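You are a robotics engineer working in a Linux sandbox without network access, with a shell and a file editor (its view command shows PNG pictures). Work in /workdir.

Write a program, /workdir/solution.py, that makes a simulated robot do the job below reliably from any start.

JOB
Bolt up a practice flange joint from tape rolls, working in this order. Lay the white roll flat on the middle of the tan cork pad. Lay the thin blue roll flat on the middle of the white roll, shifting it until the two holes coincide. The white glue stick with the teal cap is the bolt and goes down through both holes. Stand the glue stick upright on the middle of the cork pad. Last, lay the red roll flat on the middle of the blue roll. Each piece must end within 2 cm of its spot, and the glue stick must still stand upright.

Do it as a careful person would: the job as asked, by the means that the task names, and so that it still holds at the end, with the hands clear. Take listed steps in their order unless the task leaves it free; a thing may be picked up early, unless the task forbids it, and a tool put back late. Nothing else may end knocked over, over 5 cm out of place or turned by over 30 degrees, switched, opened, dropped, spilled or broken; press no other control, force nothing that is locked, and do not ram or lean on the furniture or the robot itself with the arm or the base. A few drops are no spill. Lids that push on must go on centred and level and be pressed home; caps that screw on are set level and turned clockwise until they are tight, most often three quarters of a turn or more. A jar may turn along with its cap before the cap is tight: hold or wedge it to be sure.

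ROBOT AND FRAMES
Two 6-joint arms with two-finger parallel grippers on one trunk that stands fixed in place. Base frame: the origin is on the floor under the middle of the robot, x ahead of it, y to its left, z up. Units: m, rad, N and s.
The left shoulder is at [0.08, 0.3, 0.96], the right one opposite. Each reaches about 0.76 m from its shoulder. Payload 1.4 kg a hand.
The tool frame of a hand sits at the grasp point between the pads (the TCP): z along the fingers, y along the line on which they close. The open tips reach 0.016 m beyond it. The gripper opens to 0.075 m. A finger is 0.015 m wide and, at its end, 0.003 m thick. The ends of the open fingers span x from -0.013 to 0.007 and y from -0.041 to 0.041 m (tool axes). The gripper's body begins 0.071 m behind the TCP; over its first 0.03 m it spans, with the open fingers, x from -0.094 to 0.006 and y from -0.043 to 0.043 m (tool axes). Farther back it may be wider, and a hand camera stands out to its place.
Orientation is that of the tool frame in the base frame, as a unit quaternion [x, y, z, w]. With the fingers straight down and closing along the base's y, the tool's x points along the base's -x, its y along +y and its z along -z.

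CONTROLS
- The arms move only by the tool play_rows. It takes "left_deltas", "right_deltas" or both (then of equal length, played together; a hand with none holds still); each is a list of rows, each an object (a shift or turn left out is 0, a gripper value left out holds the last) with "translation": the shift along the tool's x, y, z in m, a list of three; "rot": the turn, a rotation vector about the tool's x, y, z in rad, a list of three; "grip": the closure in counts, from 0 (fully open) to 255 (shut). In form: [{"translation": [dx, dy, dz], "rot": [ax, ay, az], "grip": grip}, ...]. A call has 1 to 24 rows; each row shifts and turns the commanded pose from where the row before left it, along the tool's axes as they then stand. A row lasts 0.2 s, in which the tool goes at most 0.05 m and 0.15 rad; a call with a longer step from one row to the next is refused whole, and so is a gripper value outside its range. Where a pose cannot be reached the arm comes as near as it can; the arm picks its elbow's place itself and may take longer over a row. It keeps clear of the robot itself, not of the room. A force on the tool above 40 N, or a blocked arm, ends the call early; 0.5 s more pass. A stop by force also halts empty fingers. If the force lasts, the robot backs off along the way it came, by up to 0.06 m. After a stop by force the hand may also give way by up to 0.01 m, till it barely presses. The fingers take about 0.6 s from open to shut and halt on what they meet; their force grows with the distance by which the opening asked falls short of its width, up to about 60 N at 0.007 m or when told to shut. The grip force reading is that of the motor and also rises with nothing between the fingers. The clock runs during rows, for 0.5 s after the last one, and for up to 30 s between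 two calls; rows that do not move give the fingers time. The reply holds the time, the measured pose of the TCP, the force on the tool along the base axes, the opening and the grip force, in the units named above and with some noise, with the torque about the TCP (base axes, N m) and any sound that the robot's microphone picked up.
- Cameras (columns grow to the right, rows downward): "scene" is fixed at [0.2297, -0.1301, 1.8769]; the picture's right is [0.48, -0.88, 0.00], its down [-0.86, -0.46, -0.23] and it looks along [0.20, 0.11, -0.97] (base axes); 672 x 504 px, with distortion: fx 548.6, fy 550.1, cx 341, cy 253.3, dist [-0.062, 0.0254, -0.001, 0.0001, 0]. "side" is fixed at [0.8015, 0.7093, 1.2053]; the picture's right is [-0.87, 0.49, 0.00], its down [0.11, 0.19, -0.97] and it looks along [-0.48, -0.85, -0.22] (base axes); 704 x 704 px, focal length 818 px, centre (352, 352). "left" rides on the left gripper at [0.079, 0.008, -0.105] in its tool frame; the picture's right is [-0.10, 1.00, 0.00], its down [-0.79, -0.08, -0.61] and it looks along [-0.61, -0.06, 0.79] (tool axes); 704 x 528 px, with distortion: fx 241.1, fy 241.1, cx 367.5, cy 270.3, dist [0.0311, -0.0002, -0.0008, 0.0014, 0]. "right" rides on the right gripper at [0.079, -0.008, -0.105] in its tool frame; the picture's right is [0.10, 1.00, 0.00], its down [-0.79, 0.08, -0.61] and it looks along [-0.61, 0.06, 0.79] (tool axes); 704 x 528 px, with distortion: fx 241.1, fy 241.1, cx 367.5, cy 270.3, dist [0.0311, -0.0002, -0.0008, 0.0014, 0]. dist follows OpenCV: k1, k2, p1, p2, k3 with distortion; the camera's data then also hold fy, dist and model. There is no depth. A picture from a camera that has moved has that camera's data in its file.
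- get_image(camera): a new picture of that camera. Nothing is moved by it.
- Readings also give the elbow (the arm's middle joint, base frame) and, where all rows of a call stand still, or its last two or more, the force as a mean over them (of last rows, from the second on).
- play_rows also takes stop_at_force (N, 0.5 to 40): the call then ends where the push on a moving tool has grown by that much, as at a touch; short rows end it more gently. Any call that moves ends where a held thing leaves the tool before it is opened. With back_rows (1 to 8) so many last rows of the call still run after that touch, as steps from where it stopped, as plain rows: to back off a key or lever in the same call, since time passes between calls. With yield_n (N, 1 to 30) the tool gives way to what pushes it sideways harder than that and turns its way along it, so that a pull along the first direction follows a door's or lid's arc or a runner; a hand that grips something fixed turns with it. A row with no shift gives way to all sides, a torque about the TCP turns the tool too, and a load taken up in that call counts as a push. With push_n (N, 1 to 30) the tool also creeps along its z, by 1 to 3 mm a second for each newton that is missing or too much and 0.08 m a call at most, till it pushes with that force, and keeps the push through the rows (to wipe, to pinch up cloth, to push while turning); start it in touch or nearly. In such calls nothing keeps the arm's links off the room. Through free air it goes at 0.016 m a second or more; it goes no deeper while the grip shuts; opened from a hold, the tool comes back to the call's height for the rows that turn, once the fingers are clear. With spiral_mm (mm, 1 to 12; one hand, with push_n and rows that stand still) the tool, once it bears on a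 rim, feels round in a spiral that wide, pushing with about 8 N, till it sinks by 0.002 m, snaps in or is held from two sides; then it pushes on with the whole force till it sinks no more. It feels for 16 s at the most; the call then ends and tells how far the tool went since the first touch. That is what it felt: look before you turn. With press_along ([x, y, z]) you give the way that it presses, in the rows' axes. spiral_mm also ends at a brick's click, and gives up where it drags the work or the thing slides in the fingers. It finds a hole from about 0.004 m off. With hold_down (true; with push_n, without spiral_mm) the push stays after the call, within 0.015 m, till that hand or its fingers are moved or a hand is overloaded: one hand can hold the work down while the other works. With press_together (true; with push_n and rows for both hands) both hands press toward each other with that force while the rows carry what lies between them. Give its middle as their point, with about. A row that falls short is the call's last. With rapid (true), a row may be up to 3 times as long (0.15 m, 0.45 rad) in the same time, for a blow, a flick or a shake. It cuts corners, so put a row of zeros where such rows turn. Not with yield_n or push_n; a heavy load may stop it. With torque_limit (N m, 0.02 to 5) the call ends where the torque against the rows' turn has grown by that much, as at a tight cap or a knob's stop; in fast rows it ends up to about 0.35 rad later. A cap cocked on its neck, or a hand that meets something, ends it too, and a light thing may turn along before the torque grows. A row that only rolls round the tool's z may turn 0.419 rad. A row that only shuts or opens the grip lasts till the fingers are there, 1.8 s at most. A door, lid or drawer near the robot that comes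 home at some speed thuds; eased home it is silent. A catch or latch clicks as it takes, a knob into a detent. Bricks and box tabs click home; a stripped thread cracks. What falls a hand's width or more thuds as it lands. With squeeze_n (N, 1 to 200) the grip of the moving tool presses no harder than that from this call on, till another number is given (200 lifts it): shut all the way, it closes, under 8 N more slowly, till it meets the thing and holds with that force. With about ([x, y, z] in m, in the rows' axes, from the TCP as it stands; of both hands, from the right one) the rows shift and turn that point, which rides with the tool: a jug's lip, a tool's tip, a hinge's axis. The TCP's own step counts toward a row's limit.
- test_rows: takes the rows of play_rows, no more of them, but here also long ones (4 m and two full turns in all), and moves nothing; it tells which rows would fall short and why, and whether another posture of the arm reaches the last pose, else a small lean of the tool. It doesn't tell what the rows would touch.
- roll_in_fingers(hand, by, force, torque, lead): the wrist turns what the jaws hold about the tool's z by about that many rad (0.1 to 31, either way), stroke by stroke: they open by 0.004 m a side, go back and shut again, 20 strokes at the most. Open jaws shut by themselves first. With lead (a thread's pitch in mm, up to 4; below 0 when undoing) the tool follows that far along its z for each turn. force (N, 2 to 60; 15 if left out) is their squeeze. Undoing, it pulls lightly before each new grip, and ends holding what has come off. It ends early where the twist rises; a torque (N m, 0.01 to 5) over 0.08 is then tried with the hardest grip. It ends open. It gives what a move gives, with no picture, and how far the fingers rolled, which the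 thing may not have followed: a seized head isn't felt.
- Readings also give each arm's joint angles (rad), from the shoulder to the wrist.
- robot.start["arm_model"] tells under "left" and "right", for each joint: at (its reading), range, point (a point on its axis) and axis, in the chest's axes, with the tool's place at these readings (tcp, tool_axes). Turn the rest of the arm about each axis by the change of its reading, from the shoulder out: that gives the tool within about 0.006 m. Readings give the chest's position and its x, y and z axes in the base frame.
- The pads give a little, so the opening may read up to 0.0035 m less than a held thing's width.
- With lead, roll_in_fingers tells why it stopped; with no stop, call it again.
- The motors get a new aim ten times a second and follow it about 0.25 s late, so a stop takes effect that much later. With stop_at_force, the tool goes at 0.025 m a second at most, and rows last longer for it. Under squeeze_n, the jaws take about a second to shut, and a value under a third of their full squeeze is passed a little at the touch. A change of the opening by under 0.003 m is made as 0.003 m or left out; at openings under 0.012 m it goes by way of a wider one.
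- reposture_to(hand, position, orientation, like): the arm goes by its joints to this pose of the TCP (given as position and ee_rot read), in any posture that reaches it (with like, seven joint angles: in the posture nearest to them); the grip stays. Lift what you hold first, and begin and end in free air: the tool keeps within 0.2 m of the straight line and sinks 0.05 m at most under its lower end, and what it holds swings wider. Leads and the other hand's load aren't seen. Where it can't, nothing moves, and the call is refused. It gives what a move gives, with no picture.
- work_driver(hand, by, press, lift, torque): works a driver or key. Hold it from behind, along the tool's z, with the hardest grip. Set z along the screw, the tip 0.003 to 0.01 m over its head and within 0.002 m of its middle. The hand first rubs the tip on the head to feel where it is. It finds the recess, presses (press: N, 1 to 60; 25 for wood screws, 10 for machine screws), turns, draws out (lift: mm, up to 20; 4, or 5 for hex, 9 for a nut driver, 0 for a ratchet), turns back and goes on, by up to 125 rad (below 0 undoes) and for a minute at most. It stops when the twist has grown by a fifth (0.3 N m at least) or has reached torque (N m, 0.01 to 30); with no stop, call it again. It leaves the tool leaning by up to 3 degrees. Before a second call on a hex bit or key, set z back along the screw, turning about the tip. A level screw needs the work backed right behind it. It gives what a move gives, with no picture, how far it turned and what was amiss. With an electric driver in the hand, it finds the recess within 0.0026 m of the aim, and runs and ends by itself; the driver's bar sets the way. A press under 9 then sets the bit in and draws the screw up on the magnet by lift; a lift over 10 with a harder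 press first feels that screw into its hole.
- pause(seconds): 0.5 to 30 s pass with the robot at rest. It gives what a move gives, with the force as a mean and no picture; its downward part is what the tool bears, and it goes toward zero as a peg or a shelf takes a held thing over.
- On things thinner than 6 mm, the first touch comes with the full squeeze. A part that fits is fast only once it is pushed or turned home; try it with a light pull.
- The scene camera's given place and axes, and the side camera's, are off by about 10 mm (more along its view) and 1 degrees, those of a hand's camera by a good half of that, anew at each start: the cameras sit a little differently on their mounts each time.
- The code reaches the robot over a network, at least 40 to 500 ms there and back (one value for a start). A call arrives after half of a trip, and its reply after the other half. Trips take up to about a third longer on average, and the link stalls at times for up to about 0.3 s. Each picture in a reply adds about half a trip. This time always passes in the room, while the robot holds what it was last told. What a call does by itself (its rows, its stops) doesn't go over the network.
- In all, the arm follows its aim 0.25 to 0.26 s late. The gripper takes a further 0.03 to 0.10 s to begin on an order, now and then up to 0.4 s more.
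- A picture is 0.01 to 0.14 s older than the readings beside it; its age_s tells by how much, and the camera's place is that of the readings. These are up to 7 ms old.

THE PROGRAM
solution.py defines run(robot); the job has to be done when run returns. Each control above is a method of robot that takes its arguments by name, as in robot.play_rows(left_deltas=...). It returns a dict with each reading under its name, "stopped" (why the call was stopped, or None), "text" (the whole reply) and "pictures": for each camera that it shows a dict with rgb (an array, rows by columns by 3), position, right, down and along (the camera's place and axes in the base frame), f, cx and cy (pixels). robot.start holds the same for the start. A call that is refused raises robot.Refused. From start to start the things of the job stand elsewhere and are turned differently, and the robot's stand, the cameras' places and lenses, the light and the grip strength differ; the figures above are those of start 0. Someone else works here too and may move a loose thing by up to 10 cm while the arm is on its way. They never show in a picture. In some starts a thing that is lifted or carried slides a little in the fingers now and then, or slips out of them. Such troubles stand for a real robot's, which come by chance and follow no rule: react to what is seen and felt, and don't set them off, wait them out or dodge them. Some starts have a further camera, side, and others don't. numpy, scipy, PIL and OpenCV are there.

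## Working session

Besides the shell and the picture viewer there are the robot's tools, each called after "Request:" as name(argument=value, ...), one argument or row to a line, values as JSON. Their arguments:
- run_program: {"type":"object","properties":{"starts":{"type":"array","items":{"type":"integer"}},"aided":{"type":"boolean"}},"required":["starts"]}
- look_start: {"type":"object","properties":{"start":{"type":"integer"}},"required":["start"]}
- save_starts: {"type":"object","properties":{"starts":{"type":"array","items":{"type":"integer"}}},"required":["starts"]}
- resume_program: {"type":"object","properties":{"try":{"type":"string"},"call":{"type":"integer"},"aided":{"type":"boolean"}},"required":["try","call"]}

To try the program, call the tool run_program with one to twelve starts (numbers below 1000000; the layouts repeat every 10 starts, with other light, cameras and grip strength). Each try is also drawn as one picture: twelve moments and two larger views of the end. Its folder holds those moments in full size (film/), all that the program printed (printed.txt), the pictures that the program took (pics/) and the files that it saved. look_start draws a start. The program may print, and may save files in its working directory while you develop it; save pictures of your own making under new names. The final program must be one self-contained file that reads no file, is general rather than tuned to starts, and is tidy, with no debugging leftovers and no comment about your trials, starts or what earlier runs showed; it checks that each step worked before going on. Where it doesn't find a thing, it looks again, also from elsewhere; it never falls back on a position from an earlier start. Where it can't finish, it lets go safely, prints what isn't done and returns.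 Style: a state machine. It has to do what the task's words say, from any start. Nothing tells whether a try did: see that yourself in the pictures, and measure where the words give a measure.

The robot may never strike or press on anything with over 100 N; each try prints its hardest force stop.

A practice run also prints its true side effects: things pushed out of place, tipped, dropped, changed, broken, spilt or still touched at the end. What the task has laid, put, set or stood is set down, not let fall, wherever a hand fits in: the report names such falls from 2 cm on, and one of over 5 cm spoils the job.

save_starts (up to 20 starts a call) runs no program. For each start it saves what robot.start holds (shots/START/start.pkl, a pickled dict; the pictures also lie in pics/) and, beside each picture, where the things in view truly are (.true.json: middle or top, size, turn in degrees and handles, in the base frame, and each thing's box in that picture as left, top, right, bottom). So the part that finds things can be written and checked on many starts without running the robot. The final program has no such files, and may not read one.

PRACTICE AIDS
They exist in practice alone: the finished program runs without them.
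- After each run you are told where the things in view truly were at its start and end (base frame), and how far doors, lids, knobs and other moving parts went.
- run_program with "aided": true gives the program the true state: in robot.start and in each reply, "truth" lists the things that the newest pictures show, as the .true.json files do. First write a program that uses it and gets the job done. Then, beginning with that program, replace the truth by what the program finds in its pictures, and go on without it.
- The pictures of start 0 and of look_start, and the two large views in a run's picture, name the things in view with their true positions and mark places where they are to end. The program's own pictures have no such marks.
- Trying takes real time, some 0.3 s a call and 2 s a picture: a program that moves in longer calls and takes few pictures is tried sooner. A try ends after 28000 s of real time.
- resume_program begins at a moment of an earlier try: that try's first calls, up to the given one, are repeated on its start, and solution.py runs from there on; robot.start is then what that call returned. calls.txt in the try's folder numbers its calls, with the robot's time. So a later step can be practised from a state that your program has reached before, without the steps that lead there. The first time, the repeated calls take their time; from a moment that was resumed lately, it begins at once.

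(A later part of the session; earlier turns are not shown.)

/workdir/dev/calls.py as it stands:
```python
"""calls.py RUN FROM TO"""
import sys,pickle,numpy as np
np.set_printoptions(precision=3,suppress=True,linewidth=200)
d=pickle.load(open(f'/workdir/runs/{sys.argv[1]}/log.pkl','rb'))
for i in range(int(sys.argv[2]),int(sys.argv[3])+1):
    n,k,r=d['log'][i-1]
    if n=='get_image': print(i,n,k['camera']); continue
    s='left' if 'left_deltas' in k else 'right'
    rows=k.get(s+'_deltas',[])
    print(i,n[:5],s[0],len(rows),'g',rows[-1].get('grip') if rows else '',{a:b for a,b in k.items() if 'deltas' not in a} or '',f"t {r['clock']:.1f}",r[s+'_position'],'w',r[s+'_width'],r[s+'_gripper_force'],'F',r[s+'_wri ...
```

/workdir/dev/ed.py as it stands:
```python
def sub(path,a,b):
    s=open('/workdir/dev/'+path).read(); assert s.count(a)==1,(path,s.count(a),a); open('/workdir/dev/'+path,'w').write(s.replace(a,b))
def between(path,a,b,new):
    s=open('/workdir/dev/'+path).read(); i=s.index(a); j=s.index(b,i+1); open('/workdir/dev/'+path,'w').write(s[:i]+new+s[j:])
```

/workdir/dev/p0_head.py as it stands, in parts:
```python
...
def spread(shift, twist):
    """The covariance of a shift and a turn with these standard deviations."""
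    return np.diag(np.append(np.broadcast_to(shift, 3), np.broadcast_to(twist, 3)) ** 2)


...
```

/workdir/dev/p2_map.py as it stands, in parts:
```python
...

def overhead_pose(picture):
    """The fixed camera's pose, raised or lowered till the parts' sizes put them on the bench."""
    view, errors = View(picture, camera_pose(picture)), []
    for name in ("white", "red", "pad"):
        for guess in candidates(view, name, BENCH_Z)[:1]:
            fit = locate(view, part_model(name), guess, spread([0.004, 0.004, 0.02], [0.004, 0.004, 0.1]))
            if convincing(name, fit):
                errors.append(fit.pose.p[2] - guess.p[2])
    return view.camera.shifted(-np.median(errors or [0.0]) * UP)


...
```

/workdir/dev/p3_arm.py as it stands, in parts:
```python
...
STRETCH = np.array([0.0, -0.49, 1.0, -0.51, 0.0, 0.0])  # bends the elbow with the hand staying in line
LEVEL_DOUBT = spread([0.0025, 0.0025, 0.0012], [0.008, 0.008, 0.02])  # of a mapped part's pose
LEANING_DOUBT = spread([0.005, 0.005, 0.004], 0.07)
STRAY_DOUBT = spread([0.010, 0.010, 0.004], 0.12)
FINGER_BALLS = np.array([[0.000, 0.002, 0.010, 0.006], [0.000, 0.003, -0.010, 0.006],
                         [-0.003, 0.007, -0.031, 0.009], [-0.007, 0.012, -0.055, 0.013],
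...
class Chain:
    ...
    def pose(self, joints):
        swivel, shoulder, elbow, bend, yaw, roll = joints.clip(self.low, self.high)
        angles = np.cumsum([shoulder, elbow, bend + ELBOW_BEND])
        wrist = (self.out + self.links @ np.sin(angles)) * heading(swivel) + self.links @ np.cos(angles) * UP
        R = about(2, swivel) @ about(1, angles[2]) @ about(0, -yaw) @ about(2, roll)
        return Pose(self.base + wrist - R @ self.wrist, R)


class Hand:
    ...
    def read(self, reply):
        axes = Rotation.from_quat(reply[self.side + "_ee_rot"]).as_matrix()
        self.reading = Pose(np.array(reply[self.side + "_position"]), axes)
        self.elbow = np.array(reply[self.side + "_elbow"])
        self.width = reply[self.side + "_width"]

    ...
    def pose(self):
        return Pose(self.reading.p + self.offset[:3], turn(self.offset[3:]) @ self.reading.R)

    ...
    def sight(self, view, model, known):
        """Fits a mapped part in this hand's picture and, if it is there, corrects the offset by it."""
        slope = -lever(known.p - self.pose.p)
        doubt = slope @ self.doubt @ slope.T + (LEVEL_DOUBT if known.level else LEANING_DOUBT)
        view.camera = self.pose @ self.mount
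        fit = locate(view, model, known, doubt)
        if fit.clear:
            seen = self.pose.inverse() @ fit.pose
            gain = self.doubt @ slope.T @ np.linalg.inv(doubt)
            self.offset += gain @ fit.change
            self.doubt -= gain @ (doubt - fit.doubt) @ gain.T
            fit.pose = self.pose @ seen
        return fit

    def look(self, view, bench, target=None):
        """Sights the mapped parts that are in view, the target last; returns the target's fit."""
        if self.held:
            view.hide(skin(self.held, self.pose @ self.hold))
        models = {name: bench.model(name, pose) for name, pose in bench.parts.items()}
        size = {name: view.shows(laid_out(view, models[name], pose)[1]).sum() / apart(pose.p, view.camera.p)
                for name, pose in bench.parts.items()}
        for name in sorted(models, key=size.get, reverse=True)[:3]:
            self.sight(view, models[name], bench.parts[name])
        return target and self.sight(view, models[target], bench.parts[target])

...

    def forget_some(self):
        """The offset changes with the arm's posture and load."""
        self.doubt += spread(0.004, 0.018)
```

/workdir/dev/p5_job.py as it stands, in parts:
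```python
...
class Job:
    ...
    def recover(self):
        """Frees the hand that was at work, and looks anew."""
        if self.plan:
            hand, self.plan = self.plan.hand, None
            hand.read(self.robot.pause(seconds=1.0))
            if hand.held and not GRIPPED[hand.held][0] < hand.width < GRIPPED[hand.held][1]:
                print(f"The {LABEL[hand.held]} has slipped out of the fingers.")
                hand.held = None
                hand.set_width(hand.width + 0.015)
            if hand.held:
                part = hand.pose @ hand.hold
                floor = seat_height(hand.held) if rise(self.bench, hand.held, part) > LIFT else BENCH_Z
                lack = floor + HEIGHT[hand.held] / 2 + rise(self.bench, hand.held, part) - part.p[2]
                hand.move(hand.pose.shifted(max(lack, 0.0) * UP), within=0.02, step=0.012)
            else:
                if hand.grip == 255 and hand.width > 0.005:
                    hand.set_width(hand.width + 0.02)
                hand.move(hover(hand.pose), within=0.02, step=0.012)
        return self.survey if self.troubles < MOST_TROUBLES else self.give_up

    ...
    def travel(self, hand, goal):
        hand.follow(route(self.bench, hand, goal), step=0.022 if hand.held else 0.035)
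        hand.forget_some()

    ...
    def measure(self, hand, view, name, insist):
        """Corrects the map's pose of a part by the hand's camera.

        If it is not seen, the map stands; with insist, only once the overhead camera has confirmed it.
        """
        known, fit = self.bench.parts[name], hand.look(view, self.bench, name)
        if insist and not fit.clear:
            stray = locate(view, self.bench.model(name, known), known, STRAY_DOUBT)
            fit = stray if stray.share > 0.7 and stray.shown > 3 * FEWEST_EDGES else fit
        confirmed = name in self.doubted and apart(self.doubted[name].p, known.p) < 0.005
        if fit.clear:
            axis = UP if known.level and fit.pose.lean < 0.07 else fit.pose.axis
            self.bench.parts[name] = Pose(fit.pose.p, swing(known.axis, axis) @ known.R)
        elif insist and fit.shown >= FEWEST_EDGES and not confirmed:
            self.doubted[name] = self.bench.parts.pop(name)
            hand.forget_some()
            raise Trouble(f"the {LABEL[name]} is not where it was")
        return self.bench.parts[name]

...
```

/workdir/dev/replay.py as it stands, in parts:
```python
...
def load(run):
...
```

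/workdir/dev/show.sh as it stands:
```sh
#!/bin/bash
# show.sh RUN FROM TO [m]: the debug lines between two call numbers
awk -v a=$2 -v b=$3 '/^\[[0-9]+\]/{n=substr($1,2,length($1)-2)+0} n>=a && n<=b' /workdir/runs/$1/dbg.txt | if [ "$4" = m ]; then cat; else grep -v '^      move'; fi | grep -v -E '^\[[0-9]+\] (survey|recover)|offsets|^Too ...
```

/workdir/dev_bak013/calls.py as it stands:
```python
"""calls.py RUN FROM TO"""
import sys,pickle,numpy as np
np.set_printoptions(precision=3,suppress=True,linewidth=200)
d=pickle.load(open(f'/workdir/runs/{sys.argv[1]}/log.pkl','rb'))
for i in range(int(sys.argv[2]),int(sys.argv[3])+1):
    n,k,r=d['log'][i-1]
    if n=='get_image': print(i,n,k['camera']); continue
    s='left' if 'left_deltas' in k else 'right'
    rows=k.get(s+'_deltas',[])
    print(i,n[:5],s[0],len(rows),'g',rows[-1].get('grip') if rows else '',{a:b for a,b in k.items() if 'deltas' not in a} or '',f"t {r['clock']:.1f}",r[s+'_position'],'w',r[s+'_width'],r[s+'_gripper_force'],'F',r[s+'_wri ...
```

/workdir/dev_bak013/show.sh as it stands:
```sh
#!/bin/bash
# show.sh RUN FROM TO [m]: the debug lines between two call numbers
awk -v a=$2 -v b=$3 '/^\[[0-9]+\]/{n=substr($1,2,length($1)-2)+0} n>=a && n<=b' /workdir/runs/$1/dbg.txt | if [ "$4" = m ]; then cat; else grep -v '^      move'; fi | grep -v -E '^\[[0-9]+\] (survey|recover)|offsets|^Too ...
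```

View /workdir/runs/014_start55/film.png

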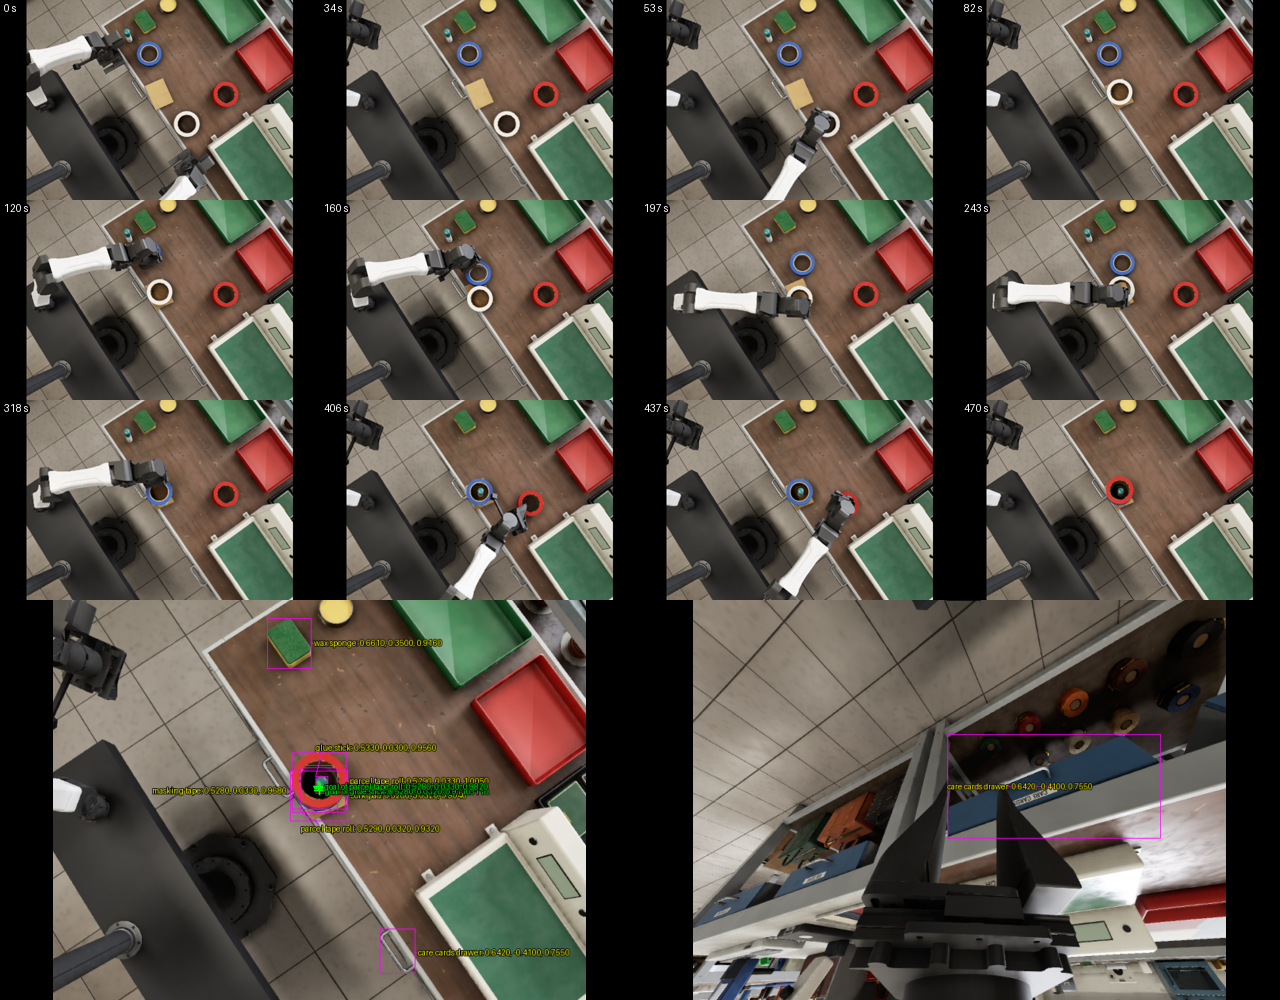

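```bash
cd /workdir/dev; python3 calls.py 014_start55 104 146 | cut -c1-170; ./show.sh 014_start55 104 130 m | cut -c1-200; ./show.sh 014_start55 46 52 m| cut -c1-200
```

```text
104 get_image scene
105 play_ l 24 g 255  t 206.6 [0.5213, 0.0164, 0.9665] w 0.0191 55.1 F [-6.8, 5.2, -5.3] q [0.654 1.096 0.747]  
106 play_ l 2 g 255  t 207.8 [0.5128, 0.0162, 0.9731] w 0.0191 55.0 F [6.1, -2.8, -1.6] q [0.644 1.079 0.794]  
107 get_image left
108 play_ l 1 g 255  t 210.0 [0.5103, 0.0109, 0.9759] w 0.0191 55.0 F [4.2, -2.4, -1.3] q [0.637 1.084 0.787]  
109 play_ l 1 g 255  t 211.1 [0.509, 0.0108, 0.9728] w 0.0191 55.3 F [-7.1, 4.6, -3.9] q [0.639 1.091 0.784]  
110 get_image left
111 play_ l 1 g 255  t 213.4 [0.5117, 0.0156, 0.9748] w 0.0191 55.3 F [-11.8, 5.6, -4.9] q [0.641 1.077 0.798]  
112 play_ l 1 g 255  t 214.4 [0.5112, 0.0133, 0.9766] w 0.0191 54.2 F [-2.7, 2.4, -2.3] q [0.641 1.072 0.799]  
113 get_image left
114 play_ l 6 g 255  t 217.6 [0.5185, 0.0092, 0.9405] w 0.0191 55.0 F [6.3, -2.9, 7.6] q [0.635 1.241 0.595]  
115 play_ l 2 g 255  t 218.8 [0.5189, 0.0108, 0.9403] w 0.0191 55.0 F [-2.4, 0.8, 4.7] q [0.625 1.265 0.572]  
116 pause r 0 g  {'seconds': 1.0} t 220.6 [0.2638, -0.4436, 0.9979] w 0.0419 0.1 F [-0.2, -0.4, -0.1] q [-0.091  1.826  1.22 ]  
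117 play_ l 6 g 255  t 222.7 [0.5042, 0.0158, 0.9528] w 0.0191 55.2 F [0.6, -0.3, -1.0] q [0.635 1.164 0.744]  
118 play_ l 4 g 255  t 224.3 [0.5183, 0.0112, 0.9688] w 0.0191 54.7 F [-2.9, 1.0, -4.9] q [0.639 1.121 0.721]  
119 get_image scene
120 play_ l 24 g 255  t 231.6 [0.5243, 0.0176, 0.962] w 0.0191 55.3 F [7.0, -4.2, 0.2] q [0.698 1.028 0.805]  
121 play_ l 3 g 255  t 233.1 [0.5115, 0.0121, 0.9717] w 0.0191 54.7 F [5.8, -4.0, 0.8] q [0.653 1.072 0.796]  
122 get_image left
123 play_ l 6 g 255  t 236.2 [0.5142, 0.011, 0.9415] w 0.0191 54.2 F [7.7, -5.4, 4.5] q [0.611 1.281 0.574]  
124 play_ l 3 g 255  t 237.7 [0.5148, 0.0121, 0.9407] w 0.0191 55.2 F [-0.7, -0.1, 5.2] q [0.609 1.288 0.567]  
125 pause r 0 g  {'seconds': 1.0} t 239.5 [0.2638, -0.4436, 0.9978] w 0.0419 0.1 F [-0.6, -0.5, 1.2] q [-0.091  1.826  1.22 ]  
126 play_ l 6 g 255  t 241.5 [0.5086, 0.0137, 0.9543] w 0.0191 54.8 F [-2.5, 1.1, -1.9] q [0.627 1.183 0.703]  
127 play_ l 3 g 255  t 242.9 [0.5153, 0.01, 0.969] w 0.0191 55.4 F [6.4, -4.1, -1.3] q [0.625 1.143 0.709]  
128 get_image scene
129 play_ l 19 g 255  t 249.2 [0.5127, 0.0134, 0.971] w 0.0191 55.3 F [-3.2, 2.6, -3.9] q [0.646 1.084 0.785]  
130 get_image left
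131 play_ l 3 g 255  t 251.7 [0.5065, 0.0062, 0.9944] w 0.0191 55.0 F [-1.6, 1.6, -4.2] q [0.637 1.012 0.852]  
132 play_ l 2 g 255  t 252.9 [0.5033, 0.008, 0.9923] w 0.0191 54.9 F [-1.9, 1.7, -2.7] q [0.639 1.011 0.867]  
133 play_ l 1 g 255  t 254.0 [0.5066, 0.006, 0.9932] w 0.0191 54.7 F [-4.4, 1.7, -1.5] q [0.639 1.011 0.852]  
134 play_ l 1 g 255  t 255.1 [0.5052, 0.007, 0.9872] w 0.0191 55.2 F [-8.2, 4.9, -4.7] q [0.642 1.025 0.848]  
135 get_image left
136 play_ l 4 g 255  t 258.0 [0.505, 0.0057, 0.9463] w 0.0191 55.0 F [8.0, -3.7, 2.1] q [0.635 1.197 0.686]  
137 play_ l 1 g 255  t 259.1 [0.503, 0.009, 0.941] w 0.0191 54.8 F [-9.5, 5.9, -3.6] q [0.642 1.201 0.698]  
138 play_ l 2 g 255  t 260.4 [0.5062, 0.0059, 0.9464] w 0.0191 54.6 F [-2.0, 0.9, -1.2] q [0.644 1.18  0.698]  
139 play_ l 1 g 255  t 261.4 [0.5036, 0.0072, 0.9404] w 0.0191 54.9 F [7.4, -4.1, -1.2] q [0.642 1.206 0.686]  
140 get_image left
141 play_ l 2 g 255  t 263.7 [0.5063, 0.005, 0.9471] w 0.0191 55.2 F [-7.9, 5.0, -3.5] q [0.665 1.138 0.737]  
142 play_ l 1 g 255  t 264.7 [0.5057, 0.0048, 0.9419] w 0.0191 54.8 F [-7.7, 4.2, -2.2] q [0.675 1.136 0.742]  
143 play_ l 2 g 255  t 266.0 [0.508, 0.0039, 0.9399] w 0.0191 54.7 F [5.4, -3.9, 5.8] q [0.675 1.152 0.714]  
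144 play_ l 1 g 122  t 267.2 [0.5088, 0.0033, 0.9384] w 0.0393 0.0 F [2.6, -1.9, 1.9] q [0.674 1.159 0.702]  
145 play_ l 9 g 122  t 269.8 [0.4994, 0.0094, 0.9911] w 0.0393 0.0 F [-3.2, 1.7, -2.8] q [0.604 1.077 0.829]  
146 play_ l 23 g 122  t 275.4 [0.2626, 0.4427, 0.9981] w 0.0393 0.1 F [-0.8, -1.8, -1.2] q [-0.026  1.765  1.29 ]  
[104] place white left cost 0.02 tilt 35 off -3 roll 0 slack 65 goal [531  36 932]
    ov held white 0.85/85 s0 [0 0 0] [-0.1 -0.2 -0. ] w 0.0191
    ov29 T pad 0.67/47 s0 [-1  0  0] | blue 0.45/52 s1 ** | red 0.00/0 s0 ** do [3 4 2] [ 1.2 -0.7 -1.1]
      move 2 calls err [-1 -1 -1] [-0.2  0.1 -0.2] w 0.0191 droop [  4 -13 -10 -10   4   6]
    ov held white 0.86/85 s0 [0 0 0] [-0.  0.  0.] w 0.0191
    ov30 T pad 0.71/43 s0 [0 1 0] | blue 0.39/56 s1 ** | red 0.00/0 s0 ** do [ 0 -1 -1] [ 0.1 -0.2 -0.2]
      move 2 calls err [0 0 2] [-0.2 -0.1  0. ] w 0.0191 droop [  0  -9 -10 -11   6   8]
    ov held white 0.88/85 s0 [0 0 0] [ 0. -0.  0.] w 0.0191
    ov31 T pad 0.68/45 s0 [-1 -1  0] | blue 0.49/56 s1 ** | red 0.00/0 s0 ** do [0 0 0] [ 0.2 -0.2 -0. ]
Trouble: the left hand is held up.
      move 2 calls err [-1  0 -5] [0.4 1.  0.5] w 0.0191 droop [  1 -14   6 -26   1   8]
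    ov32 map {'red': [771, -134, 924], 'stick': [561, 330, 948], 'pad': [531, 36, 903], 'blue': [621, 146, 912]} miss {}
[119] place white left cost 0.02 tilt 35 off -2 roll 0 slack 66 goal [531  36 932]
    ov held white 0.86/85 s0 [0 0 0] [ 0.5  0.5 -0. ] w 0.0191
    ov33 T pad 0.70/45 s0 [0 0 0] | blue 0.53/53 s1 ** | red 0.00/0 s0 ** do [-1  0 -1] [ 0.1 -0.   0. ]
Trouble: the left hand is held up.
      move 2 calls err [ 0 -2 -6] [ 0.2  0.8 -0. ] w 0.0191 droop [  3 -19   8 -19   6   7]
    ov34 map {'red': [771, -134, 924], 'stick': [561, 330, 948], 'pad': [531, 36, 903], 'blue': [621, 146, 912]} miss {}
[128] place white left cost 0.02 tilt 36 off 2 roll -0 slack 65 goal [531  36 932]
    ov held white 0.85/85 s0 [0 0 0] [-0.  -0.3 -0. ] w 0.0191
    ov35 T pad 0.76/48 s0 [0 0 0] | blue 0.41/41 s1 ** | red 0.08/9 s0 ** do [  9   3 -16] [ 0.2 -0.4  0.1]
      move 4 calls err [ 0  0 -4] [0.  0.2 0.1] w 0.0191 droop [  1 -13   0 -19   3   6]
    ov held white 0.87/84 s0 [0 0 0] [-0.  0.  0.] w 0.0191
    ov36 T pad 0.86/45 s0 [-1  1  0] | blue 0.49/50 s1 ** | red 0.00/0 s0 ** do [ 0  1 -1] [-0.7 -0.6 -0.3]
      move 4 calls err [-1  0 -4] [0.2 0.1 0. ] w 0.0191 droop [  2 -18   1 -13   1   6]
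    ov held white 0.88/84 s0 [0 0 0] [ 0.1 -0.  -0. ] w 0.0191
    ov37 T pad 0.88/29 s0 [ 0 -1  0] | blue 0.63/24 s0 | red 0.02/18 s0 ** do [-1  2 -1] [-0.6 -1.1 -0.3]
      move 2 calls err [0 0 0] [0.  0.2 0.2] w 0.0191 droop [  3 -13   9 -22   1   2]
      touch 1 calls at [ 2 -1  2] hold [ 7 44 13] lean 0.6
      move 1 calls err [ 4 -2  5] [-0.7 -1.3 -0.1] w 0.0393 droop [ 2 -7 10 -3 -1  2]
[46] pick blue left cost 1.07 tilt 38 off -0 roll -0 slack 88 goal [534  38 968]
    ov13 T blue 0.56/151 s2 ** [ 5 -5 -1] | white 0.88/100 s5 | pad 0.87/36 s0 do [-17  -4   0] [ 1.1 -1.9  0.2]
Trouble: the blue roll is not where it was.
      move 1 calls err [ 0 -1  0] [-0.2 -0.2 -0.5] w 0.0439 droop [ 3 -3 -3  3  3 -1]
    ov14 map {'red': [771, -134, 924], 'stick': [561, 330, 948], 'pad': [531, 36, 904], 'white': [534, 38, 932], 'blue': [595, 215, 912]} miss {'white': 3.3}
```

View /workdir/runs/014_start55/ov013_blue.jpg

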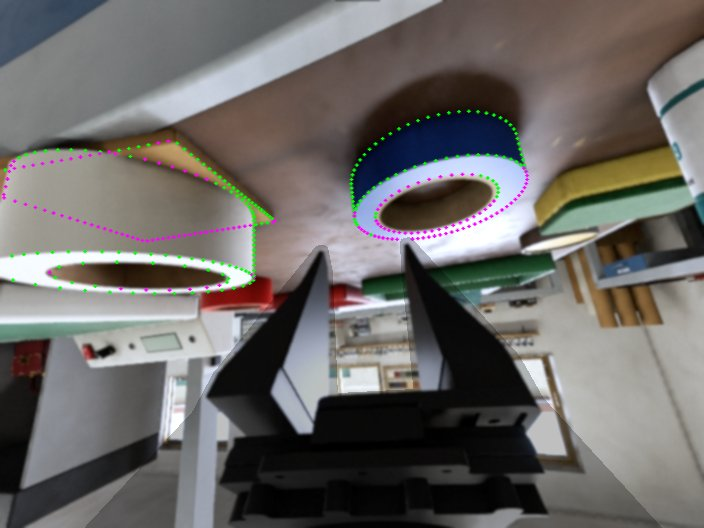

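```bash
cd /workdir/dev; ./show.sh 014_start55 53 104 m | cut -c1-200; python3 calls.py 014_start55 91 104 | cut -c1-150; grep offsets ../runs/014_start55/dbg.txt | head -30; cat shim.py
```

```text
[53] pick blue left cost 1.07 tilt 38 off -1 roll -0 slack 68 goal [534  38 968]
    ov15 T blue 0.67/151 s0 [ 0 -1  0] | white 0.90/86 s0 | pad 0.95/35 s0 do [-4  2  0] [ 0.4 -0.2  1.1]
      move 1 calls err [0 0 0] [0.  0.1 0.1] w 0.0439 droop [  2 -11  15  -7  -2   2]
    ov16 T blue 0.67/151 s0 [0 0 0] | white 0.91/87 s0 | pad 0.95/35 s0 do [ 0 -1  0] [-0.  -0.1 -0. ]
      move 2 calls err [ 0  0 -2] [ 0.1  0.3 -0. ] w 0.0439 droop [  2   0 -10   5  -3   2]
    ov17 T blue 0.75/100 s0 [0 0 0] | white 0.81/44 s0 | pad 0.94/31 s0 do [0 0 0] [-0.1 -0.1 -0. ]
      move 1 calls err [-3  0 -5] [ 0.2  1.4 -0.2] w 0.0185 droop [  1 -11  -1 -17   3   0]
    ov held blue 0.76/87 s0 [-1  1  1] [ 0.1 -0.2 -0. ] w 0.0185
    ov18 map {'red': [771, -134, 924], 'stick': [561, 330, 948], 'pad': [531, 36, 904], 'white': [534, 38, 932]} miss {'white': 3.3}
[65] place blue left cost 0.49 tilt 38 off -12 roll -0 slack 50 goal [534  38 968]
    !! call 66 stopped in row 16 (left hand): the held thing left the tool; the commanded pose is now the measured one []
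Trouble: the left arm stopped: stopped in row 16 (left hand): the held thing left the tool; the commanded pose is now the measured one.
The blue roll has slipped out of the fingers.
      move 1 calls err [ 3 -1  5] [-0.5 -1.2 -0. ] w 0.0149 droop [ 1 -4 -4  3  2  0]
    ov19 map {'red': [771, -134, 924], 'stick': [561, 330, 948], 'pad': [531, 36, 904], 'white': [519, 13, 932], 'blue': [571, 103, 958, 16]} miss {'white': 26.5}
[71] pick blue left cost 2.20 tilt 38 off -0 roll -14 slack 58 goal [600 180 912]
    ov20 T blue 0.82/150 s24 [ -3   6 -13] | white 0.13/64 s4 ** | red 0.81/118 s19 do [-1 -6 28] [2.3 4.1 0.9]
      move 1 calls err [ 0  0 -2] [0.3 0.  0. ] w 0.0439 droop [  2 -10   8  -1  -1  -1]
    ov21 T blue 0.74/140 s1 [ 2  0 -2] | white 0.15/68 s0 ** | stick 0.07/47 s0 ** do [-2  0  2] [0.1 0.2 0.2]
      move 1 calls err [-2  1  0] [0.  0.5 0.4] w 0.0439 droop [  2  -9  12 -15  -3   4]
    ov22 T blue 0.90/76 s0 [3 0 0] | white 0.04/31 s0 ** | pad 0.00/25 s0 ** do [-2  0  0] [ 0.  -0.1  0.1]
      move 1 calls err [-1  1  0] [-0.1 -0.2 -0.2] w 0.0439 droop [-1 -1 -5 -2  1  1]
      move 2 calls err [ 0  0 -1] [ 0.1 -0.   0.2] w 0.0165 droop [  0 -14  -2 -12   0  -3]
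    ov held blue 0.95/69 s0 [ 1 -1  1] [-0.  -0.1  0. ] w 0.0165
    ov23 map {'red': [771, -134, 924], 'stick': [562, 331, 948], 'pad': [531, 36, 904], 'white': [519, 13, 932]} miss {'white': 26.6}
[84] place blue left cost 1.90 tilt 44 off 2 roll 0 slack 103 goal [600 180 912]
    !! call 85 stopped in row 8 (left hand): the held thing left the tool; the commanded pose is now the measured one []
Trouble: the left arm stopped: stopped in row 8 (left hand): the held thing left the tool; the commanded pose is now the measured one.
The blue roll has slipped out of the fingers.
      move 1 calls err [4 0 8] [-0.3 -1.6  0.2] w 0.0149 droop [ 0 -4 -1  4 -3  3]
    ov24 map {'red': [771, -134, 924], 'stick': [561, 330, 948], 'pad': [531, 36, 904], 'white': [519, 13, 932], 'blue': [621, 145, 912]} miss {'white': 26.5}
[90] pick white left cost 0.04 tilt 35 off 1 roll -0 slack 76 goal [531  36 932]
    ov25 T white 0.35/122 s9 ** [-8 -6 11] | blue 0.32/58 s6 ** | pad 0.81/32 s11 do [ -7  -9 -11] [-2.8  0.2  1.3]
      move 1 calls err [0 0 0] [ 0.1 -0.  -0.1] w 0.0439 droop [ 2 -4  7 -5 -1  3]
    ov26 T white 0.95/156 s0 [-2  2  1] | blue 0.47/71 s3 ** | pad 0.55/38 s0 do [ 2 -1 -2] [ 0.1 -0.1 -0.2]
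      move 1 calls err [0 1 0] [-0.  0. -0.] w 0.0439 droop [ 0  0 -1 -2  1  0]
    ov27 T white 0.84/97 s0 [ 2 -2  0] | pad 0.84/31 s1 | blue 0.46/46 s0 ** do [-1  0 -1] [-0.3 -0.3 -0. ]
      move 1 calls err [-1  0 -1] [ 0.2  0.2 -0.1] w 0.0439 droop [ 2 -3  2 -7  0 -1]
      move 2 calls err [ 0 -1 -3] [-0.2  0.6 -0. ] w 0.0191 droop [  0 -23  10 -21   5   8]
    ov held white 0.85/86 s0 [-1 -3  0] [ 0.1  0.3 -0. ] w 0.0191
    ov28 map {'red': [771, -134, 924], 'stick': [561, 330, 948], 'pad': [531, 36, 904], 'blue': [621, 145, 912]} miss {}
[104] place white left cost 0.02 tilt 35 off -3 roll 0 slack 65 goal [531  36 932]
    ov held white 0.85/85 s0 [0 0 0] [-0.1 -0.2 -0. ] w 0.0191
    ov29 T pad 0.67/47 s0 [-1  0  0] | blue 0.45/52 s1 ** | red 0.00/0 s0 ** do [3 4 2] [ 1.2 -0.7 -1.1]
      move 2 calls err [-1 -1 -1] [-0.2  0.1 -0.2] w 0.0191 droop [  4 -13 -10 -10   4   6]
    ov held white 0.86/85 s0 [0 0 0] [-0.  0.  0.] w 0.0191
    ov30 T pad 0.71/43 s0 [0 1 0] | blue 0.39/56 s1 ** | red 0.00/0 s0 ** do [ 0 -1 -1] [ 0.1 -0.2 -0.2]
      move 2 calls err [0 0 2] [-0.2 -0.1  0. ] w 0.0191 droop [  0  -9 -10 -11   6   8]
    ov held white 0.88/85 s0 [0 0 0] [ 0. -0.  0.] w 0.0191
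    ov31 T pad 0.68/45 s0 [-1 -1  0] | blue 0.49/56 s1 ** | red 0.00/0 s0 ** do [0 0 0] [ 0.2 -0.2 -0. ]
Trouble: the left hand is held up.
91 play_ l 1 g 105  t 178.2 [0.2613, 0.4399, 1.0012] w 0.0439 0.1 F [2.1, 0.4, 0.1] q [-0.065  1.791  1.272]  
92 play_ l 24 g 105  t 184.1 [0.4674, 0.0382, 0.9678] w 0.0439 0.0 F [-6.2, 3.5, -1.5] q [0.34  1.604 0.473]  
93 play_ l 4 g 105  t 185.7 [0.4851, -0.0111, 0.9512] w 0.0439 0.0 F [-7.0, 4.7, -2.4] q [0.569 1.304 0.607]  
94 get_image left
95 play_ l 3 g 105  t 188.3 [0.4793, -0.0084, 0.984] w 0.0439 0.2 F [-6.5, 4.8, -3.6] q [0.688 0.93  0.984]  
96 get_image left
97 play_ l 7 g 105  t 191.7 [0.4845, -0.0128, 0.9371] w 0.0439 0.0 F [0.1, -1.3, 0.6] q [0.693 1.112 0.794]  
98 get_image left
99 play_ l 1 g 105  t 194.0 [0.4872, -0.0163, 0.9368] w 0.0439 0.1 F [-5.4, 3.8, -1.5] q [0.712 1.079 0.806]  
100 play_ l 1 g 255 {'squeeze_n': 200} t 195.2 [0.4878, -0.0175, 0.9385] w 0.0191 55.2 F [-5.4, 4.2, 0.4] q [0.719 1.063 0.815]  
101 play_ l 3 g 255  t 196.6 [0.4866, -0.0149, 0.954] w 0.0191 55.0 F [-4.7, 4.3, -3.2] q [0.73  0.976 0.906]  
102 play_ l 2 g 255  t 197.8 [0.4878, -0.0169, 0.9569] w 0.0191 55.0 F [6.6, -5.4, 0.3] q [0.728 0.974 0.899]  
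103 get_image left
104 get_image scene
    offsets [([22, 4, 11], [2.0, -2.2, -2.8]), ([0, 0, 0], [0.0, 0.0, 0.0])] cpu 1
    offsets [([22, 4, 11], [2.0, -2.2, -2.8]), ([5, -3, -5], [-1.7, 1.9, -0.8])] cpu 1
    offsets [([4, -3, -6], [-2.2, 1.9, -1.3])] cpu 2
    offsets [([6, -2, -9], [-2.9, 1.4, -1.4])] cpu 3
    offsets [([2, 1, 11], [3.4, -4.5, -1.5])] cpu 2
    offsets [([-3, -4, 40], [5.9, -0.4, -0.4])] cpu 3
    offsets [([-9, -14, 27], [2.8, -0.6, 0.7])] cpu 3
    offsets [([1, -6, 10], [3.3, -3.8, -1.1])] cpu 3
    offsets [([-1, 0, 12], [3.7, -4.0, -1.8])] cpu 2
    offsets [([1, -3, 10], [2.6, -5.3, -1.9])] cpu 3
    offsets [([-2, 6, 12], [4.3, -4.0, -0.6])] cpu 2
    offsets [([-2, -1, 15], [2.6, -4.8, -0.5])] cpu 2
    offsets [([6, 1, -10], [-1.4, 2.7, -2.2])] cpu 1
    offsets [([3, 1, -8], [-1.7, 2.4, -1.6])] cpu 2
    offsets [([5, -1, -8], [-3.0, 1.6, -1.6])] cpu 2


# ---- dev shim
import time as _t, pickle as _pk
np.set_printoptions(precision=4,suppress=True,linewidth=170)
_N=[0]; _P=[]
import builtins as _b
def print(*a):
    t=' '.join(map(str,a)); open('dbg.txt','a').write(t+'\n')
    if t[:1] not in ' [' and not t.startswith(('Took','Set the')) and _P.count(t)<2: _b.print(t[:110])
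    _P.append(t)
def _ov(view,items,tag):
    im=np.ascontiguousarray(view.rgb[...,::-1]).clip(0,255).astype(np.uint8)
    im[view.hidden>0]=im[view.hidden>0]*0.75
    for name,pose in items:
        pts,px,n,c,cr=laid_out(view,part_model(name),pose); off,w=find_edges(view,px,n,c,cr,2.5)
        for p,o,ww,s in zip(px,off,w,view.shows(px)):
            if s: cv2.circle(im,tuple(np.rint(p*16).astype(int).tolist()),18,(0,255,0) if (ww>.5 and abs(o)<1.5) else (255,0,255),-1,cv2.LINE_AA,4)
    _N[0]+=1; cv2.imwrite(f'ov{_N[0]:03d}_{tag}.jpg',im,[1,85]); return _N[0]
def _mm(v): return np.rint(np.asarray(v)*1e3).astype(int)
def _dg(v): return np.degrees(v).round(1)
_look=Hand.look; _hs=Hand.sight; _ch=Hand.check_hold; _SEEN=[]; _DATA=[]
_fs=lambda f:f'{f.share:.2f}/{f.shown} s{f.surprise:.0f}'+('' if f.clear else ' **')
def hs(h,view,model,known):
    f=_hs(h,view,model,known); _SEEN.append((known,f)); return f
def look(h,view,bench,target=None):
    _SEEN.clear(); o=h.offset.copy(); f=_look(h,view,bench,target); view.camera=h.pose@h.mount
    S={[k for k,p in bench.parts.items() if p is kn][0]:ff for kn,ff in _SEEN}
    n=_ov(view,[(k,ff.pose) for k,ff in S.items()],target or 'look')
    print(f'    ov{n}',' | '.join(('T ' if k==target else '')+k+' '+_fs(ff)+(f' {_mm(ff.pose.p-bench.parts[k].p)}' if k==target else '') for k,ff in S.items()),'do',_mm((h.offset-o)[:3]),_dg((h.offset-o)[3:]))
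    return f
def ch(h,view,bench):
    e=h.pose@h.hold; f=_ch(h,view,bench); n=_ov(view,[(h.held,f.pose)],'held') if not f.clear or f.surprise>3 else ''
    print(f'    ov{n} held {h.held}',_fs(f),_mm(f.pose.p-e.p),_dg(rotvec(swing(e.axis,f.pose.axis))),'w',h.width); return f
Hand.sight=hs; Hand.look=look; Hand.check_hold=ch
_mt=Bench.map_things
def mt(self,view):
    n=_ov(view,list(self.parts.items()),'scene'); _mt(self,view)
    print(f'    ov{n} map',{k:_mm(p.p).tolist()+([round(float(np.degrees(p.lean)))] if p.lean>.03 else []) for k,p in self.parts.items()},'miss',{k:round(float(self.miss(k))*1e3,1) for k in STEPS if self.miss(k)<.05})
Bench.map_things=mt
_play=Hand.play; _CALLS=[0]
def _wrap(name):
    f=getattr(Job,name)
    def g(self):
        t=_t.process_time(); p=self.plan
        if name in('pick','place','drag'):
            z=p.tool.axis; rad=p.tool.p-p.hand.shoulder
            print(f"[{_CALLS[0]}] {name} {p.name} {p.hand.side} cost {p.cost:.2f} tilt {np.degrees(np.arccos(-z[2])):.0f} off {np.degrees(np.arctan2(z[1],z[0])-np.arctan2(rad[1],rad[0])):.0f} roll {np.degrees(np.arcsin(p.tool.R[2,1])):.0f} slack {p.hand.slack(p.tool)*1e3:.0f} goal {_mm(p.goal.p)}")
        elif name!='choose': print(f'[{_CALLS[0]}] {name}')
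        r=f(self)
        if name in('pick','place','drag','align'): print('    offsets',[(_mm(h.offset[:3]).tolist(),_dg(h.offset[3:]).tolist()) for h in self.hands if name=='align' or h is p.hand],f'cpu {_t.process_time()-t:.0f}')
        return r
    setattr(Job,name,g)
for _n in('get_ready','survey','align','search','choose','pick','place','drag','recover','give_up'): _wrap(_n)
_move=Hand.move
def move(self,goal,*a,**k):
    c=_CALLS[0]; _move(self,goal,*a,**k)
    if VERBOSE: print(f'      move {_CALLS[0]-c} calls err {_mm(self.pose.p-goal.p)} {_dg(rotvec(self.pose.R@goal.R.T))} w {self.width} droop {_mm(self.droop)}')
Hand.move=move
_td=Job.touch_down
def td(hand,tool):
    c=_CALLS[0]; _td(hand,tool); print(f'      touch {_CALLS[0]-c} calls at {_mm(hand.pose.p-tool.p)} hold {_mm(hand.hold.p)} lean {_dg((hand.pose@hand.hold).lean)}')
Job.touch_down=staticmethod(td)
class _Rob:
    def __init__(s,r): s._r=r; s.start=r.start; s.Refused=r.Refused; s.log=[]
    def __getattr__(s,n):
        def f(**k):
            _CALLS[0]+=1; r=getattr(s._r,n)(**k)
            s.log.append((n,k,{a:({c:{x:y for x,y in p.items() if x!='rgb'} for c,p in b.items()} if a=='pictures' else b) for a,b in r.items()}))
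            if r.get('stopped') or 'heard' in r.get('text',''): print(f'    !! call {_CALLS[0]}',r.get('stopped'),[l for l in r['text'].split('\n') if 'heard' in l])
            return r
        return f
VERBOSE=True
_run=run
def run(robot):
    r=_Rob(robot)
    try: _run(r)
    finally:
        _pk.dump(dict(start={a:({c:{x:y for x,y in p.items() if x!='rgb'} for c,p in b.items()} if a=='pictures' else b) for a,b in robot.start.items()},log=r.log),open('log.pkl','wb'))
        print(' cpu',round(_t.process_time()),'calls',_CALLS[0])
```

```bash
cd /workdir/dev; cat mont.py; python3 -c "
import cv2,numpy as np
r='/workdir/runs/014_start55/'
import glob
fs=[glob.glob(r+f'ov{n:03d}_*')[0] for n in (25,27,29,35)]
im=[cv2.imread(f) for f in fs]
cv2.imwrite('/tmp/m.jpg',np.vstack([np.hstack(im[:2]),np.hstack(im[2:])]))"
```

```text
import sys,cv2,numpy as np
def mont(ims,cols,w):
    h=int(w*0.75); out=[]
    for im in ims:
        s=min(w/im.shape[1],h/im.shape[0]); r=cv2.resize(im,None,fx=s,fy=s,interpolation=cv2.INTER_AREA)
        c=np.zeros((h,w,3),np.uint8); c[:r.shape[0],:r.shape[1]]=r[:h,:w]; out.append(c)
    while len(out)%cols: out.append(np.zeros((h,w,3),np.uint8))
    return np.vstack([np.hstack(out[i:i+cols]) for i in range(0,len(out),cols)])
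if __name__=='__main__':
    ims=[]
    for f in sys.argv[4:]:
        im=cv2.imread(f); cv2.putText(im,f.split('/')[-1][:-4],(5,25),0,0.8,(0,255,255),2); ims.append(im)
    cv2.imwrite(sys.argv[1],mont(ims,int(sys.argv[2]),int(sys.argv[3])))
```

View /tmp/m.jpg

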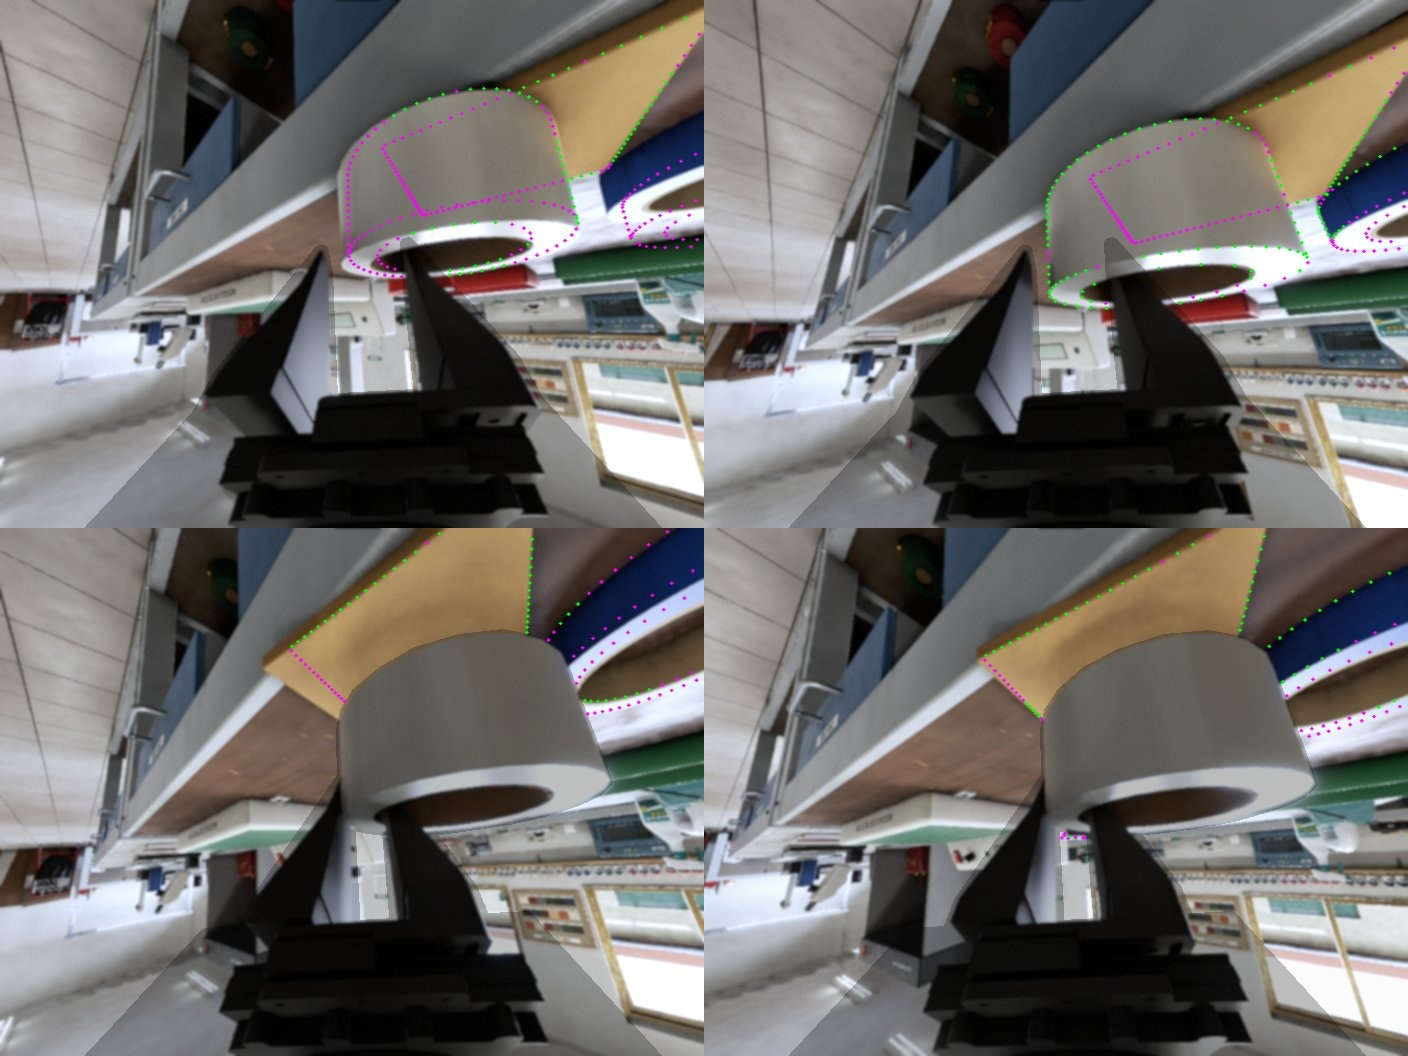

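```bash
cd /workdir/dev; export OMP_NUM_THREADS=1; python3 - <<'E'
from ed import *
sub('p3_arm.py','''LEVEL_DOUBT = spread([0.0025, 0.0025, 0.0012], [0.008, 0.008, 0.02])  # of a mapped part's pose
LEANING_DOUBT = spread([0.005, 0.005, 0.004], 0.07)
STRAY_DOUBT = spread([0.010, 0.010, 0.004], 0.12)
''','')
sub('p2_map.py','''def overhead_pose(picture):''','''def map_doubt(pose):
    """How well the overhead camera places a part; it can't tell the height of one that is propped up."""
    if pose.level:
        return spread([0.0025, 0.0025, 0.0012], [0.008, 0.008, 0.02])
    return spread([0.006, 0.006, 0.003 if pose.lean > 1.4 else 0.018], 0.07)


def overhead_pose(picture):''')
sub('p3_arm.py','(LEVEL_DOUBT if known.level else LEANING_DOUBT)','map_doubt(known)')
sub('p3_arm.py','''        for name in sorted(models, key=size.get, reverse=True)[:3]:
''','''        for name in sorted(models, key=lambda name: size[name] * bench.parts[name].level, reverse=True)[:3]:
''')
sub('p3_arm.py','''    def forget_some(self):
        """The offset changes with the arm's posture and load."""
        self.doubt += spread(0.004, 0.018)
''','''    def forget(self, shift=0.004):
        """The offset changes with the arm's posture and load."""
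        self.doubt += spread(shift, 0.018)
''')
sub('p5_job.py','''step=0.022 if hand.held else 0.035)
        hand.forget_some()''','''step=0.022 if hand.held else 0.035)
        hand.forget()''')
sub('p5_job.py','''            self.doubted[name] = self.bench.parts.pop(name)
            hand.forget_some()
''','''            self.doubted[name] = self.bench.parts.pop(name)
''')
sub('p5_job.py','''            hand.read(self.robot.pause(seconds=1.0))
''','''            hand.read(self.robot.pause(seconds=1.0))
            hand.forget(0.008)
''')
sub('p5_job.py','known, STRAY_DOUBT)','known, spread([0.01, 0.01, 0.004], 0.12))')
E
./build.sh; grep -c 'slipped' ../runs/01[0-4]_*/dbg.txt | grep -v ':0'; grep -h 'slipped' ../runs/00[7-9]_*/dbg.txt ../runs/01[0-4]_*/dbg.txt | sort | uniq -c; grep -l 'stick has slipped' ../runs/*/dbg.txt; ls -d ../runs/0{07,08,09,10,11,12,13,14}_* | wc -l; cat rp.py
```

```text
../runs/010_start3/dbg.txt:2
../runs/011_start13/dbg.txt:1
../runs/012_start23/dbg.txt:2
../runs/012_start27/dbg.txt:1
../runs/013_start39/dbg.txt:2
../runs/013_start47/dbg.txt:3
../runs/014_start23/dbg.txt:1
../runs/014_start55/dbg.txt:2
      3 The blue roll has slipped out of the fingers.
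      3 The glue stick has slipped out of the fingers.
      8 The red roll has slipped out of the fingers.
      1 The white roll has slipped out of the fingers.
../runs/007_start5/dbg.txt
../runs/010_start3/dbg.txt
63
"""Replays a run's logged replies through a solution file up to a call; gives the live Job for inspection."""
from replay import *
def upto(run,call,sol=None):
    sol=sol or run+'/solution.py'
    g=module(sol); g['print']=lambda *a:None; d=load(run); d['log']=d['log'][:call]; rob=Fake(d); job=g['Job'](rob)
    try: job.run()
    except End: pass
    return g,job,rob
def pic_at(run,call):
    d=load(run); r=d['log'][call-1][2]; (c,p),=r['pictures'].items(); return dict(p,rgb=cv2.imread(p['file'])[...,::-1])ls: cannot access '../runs/008_*': No such file or directory
```

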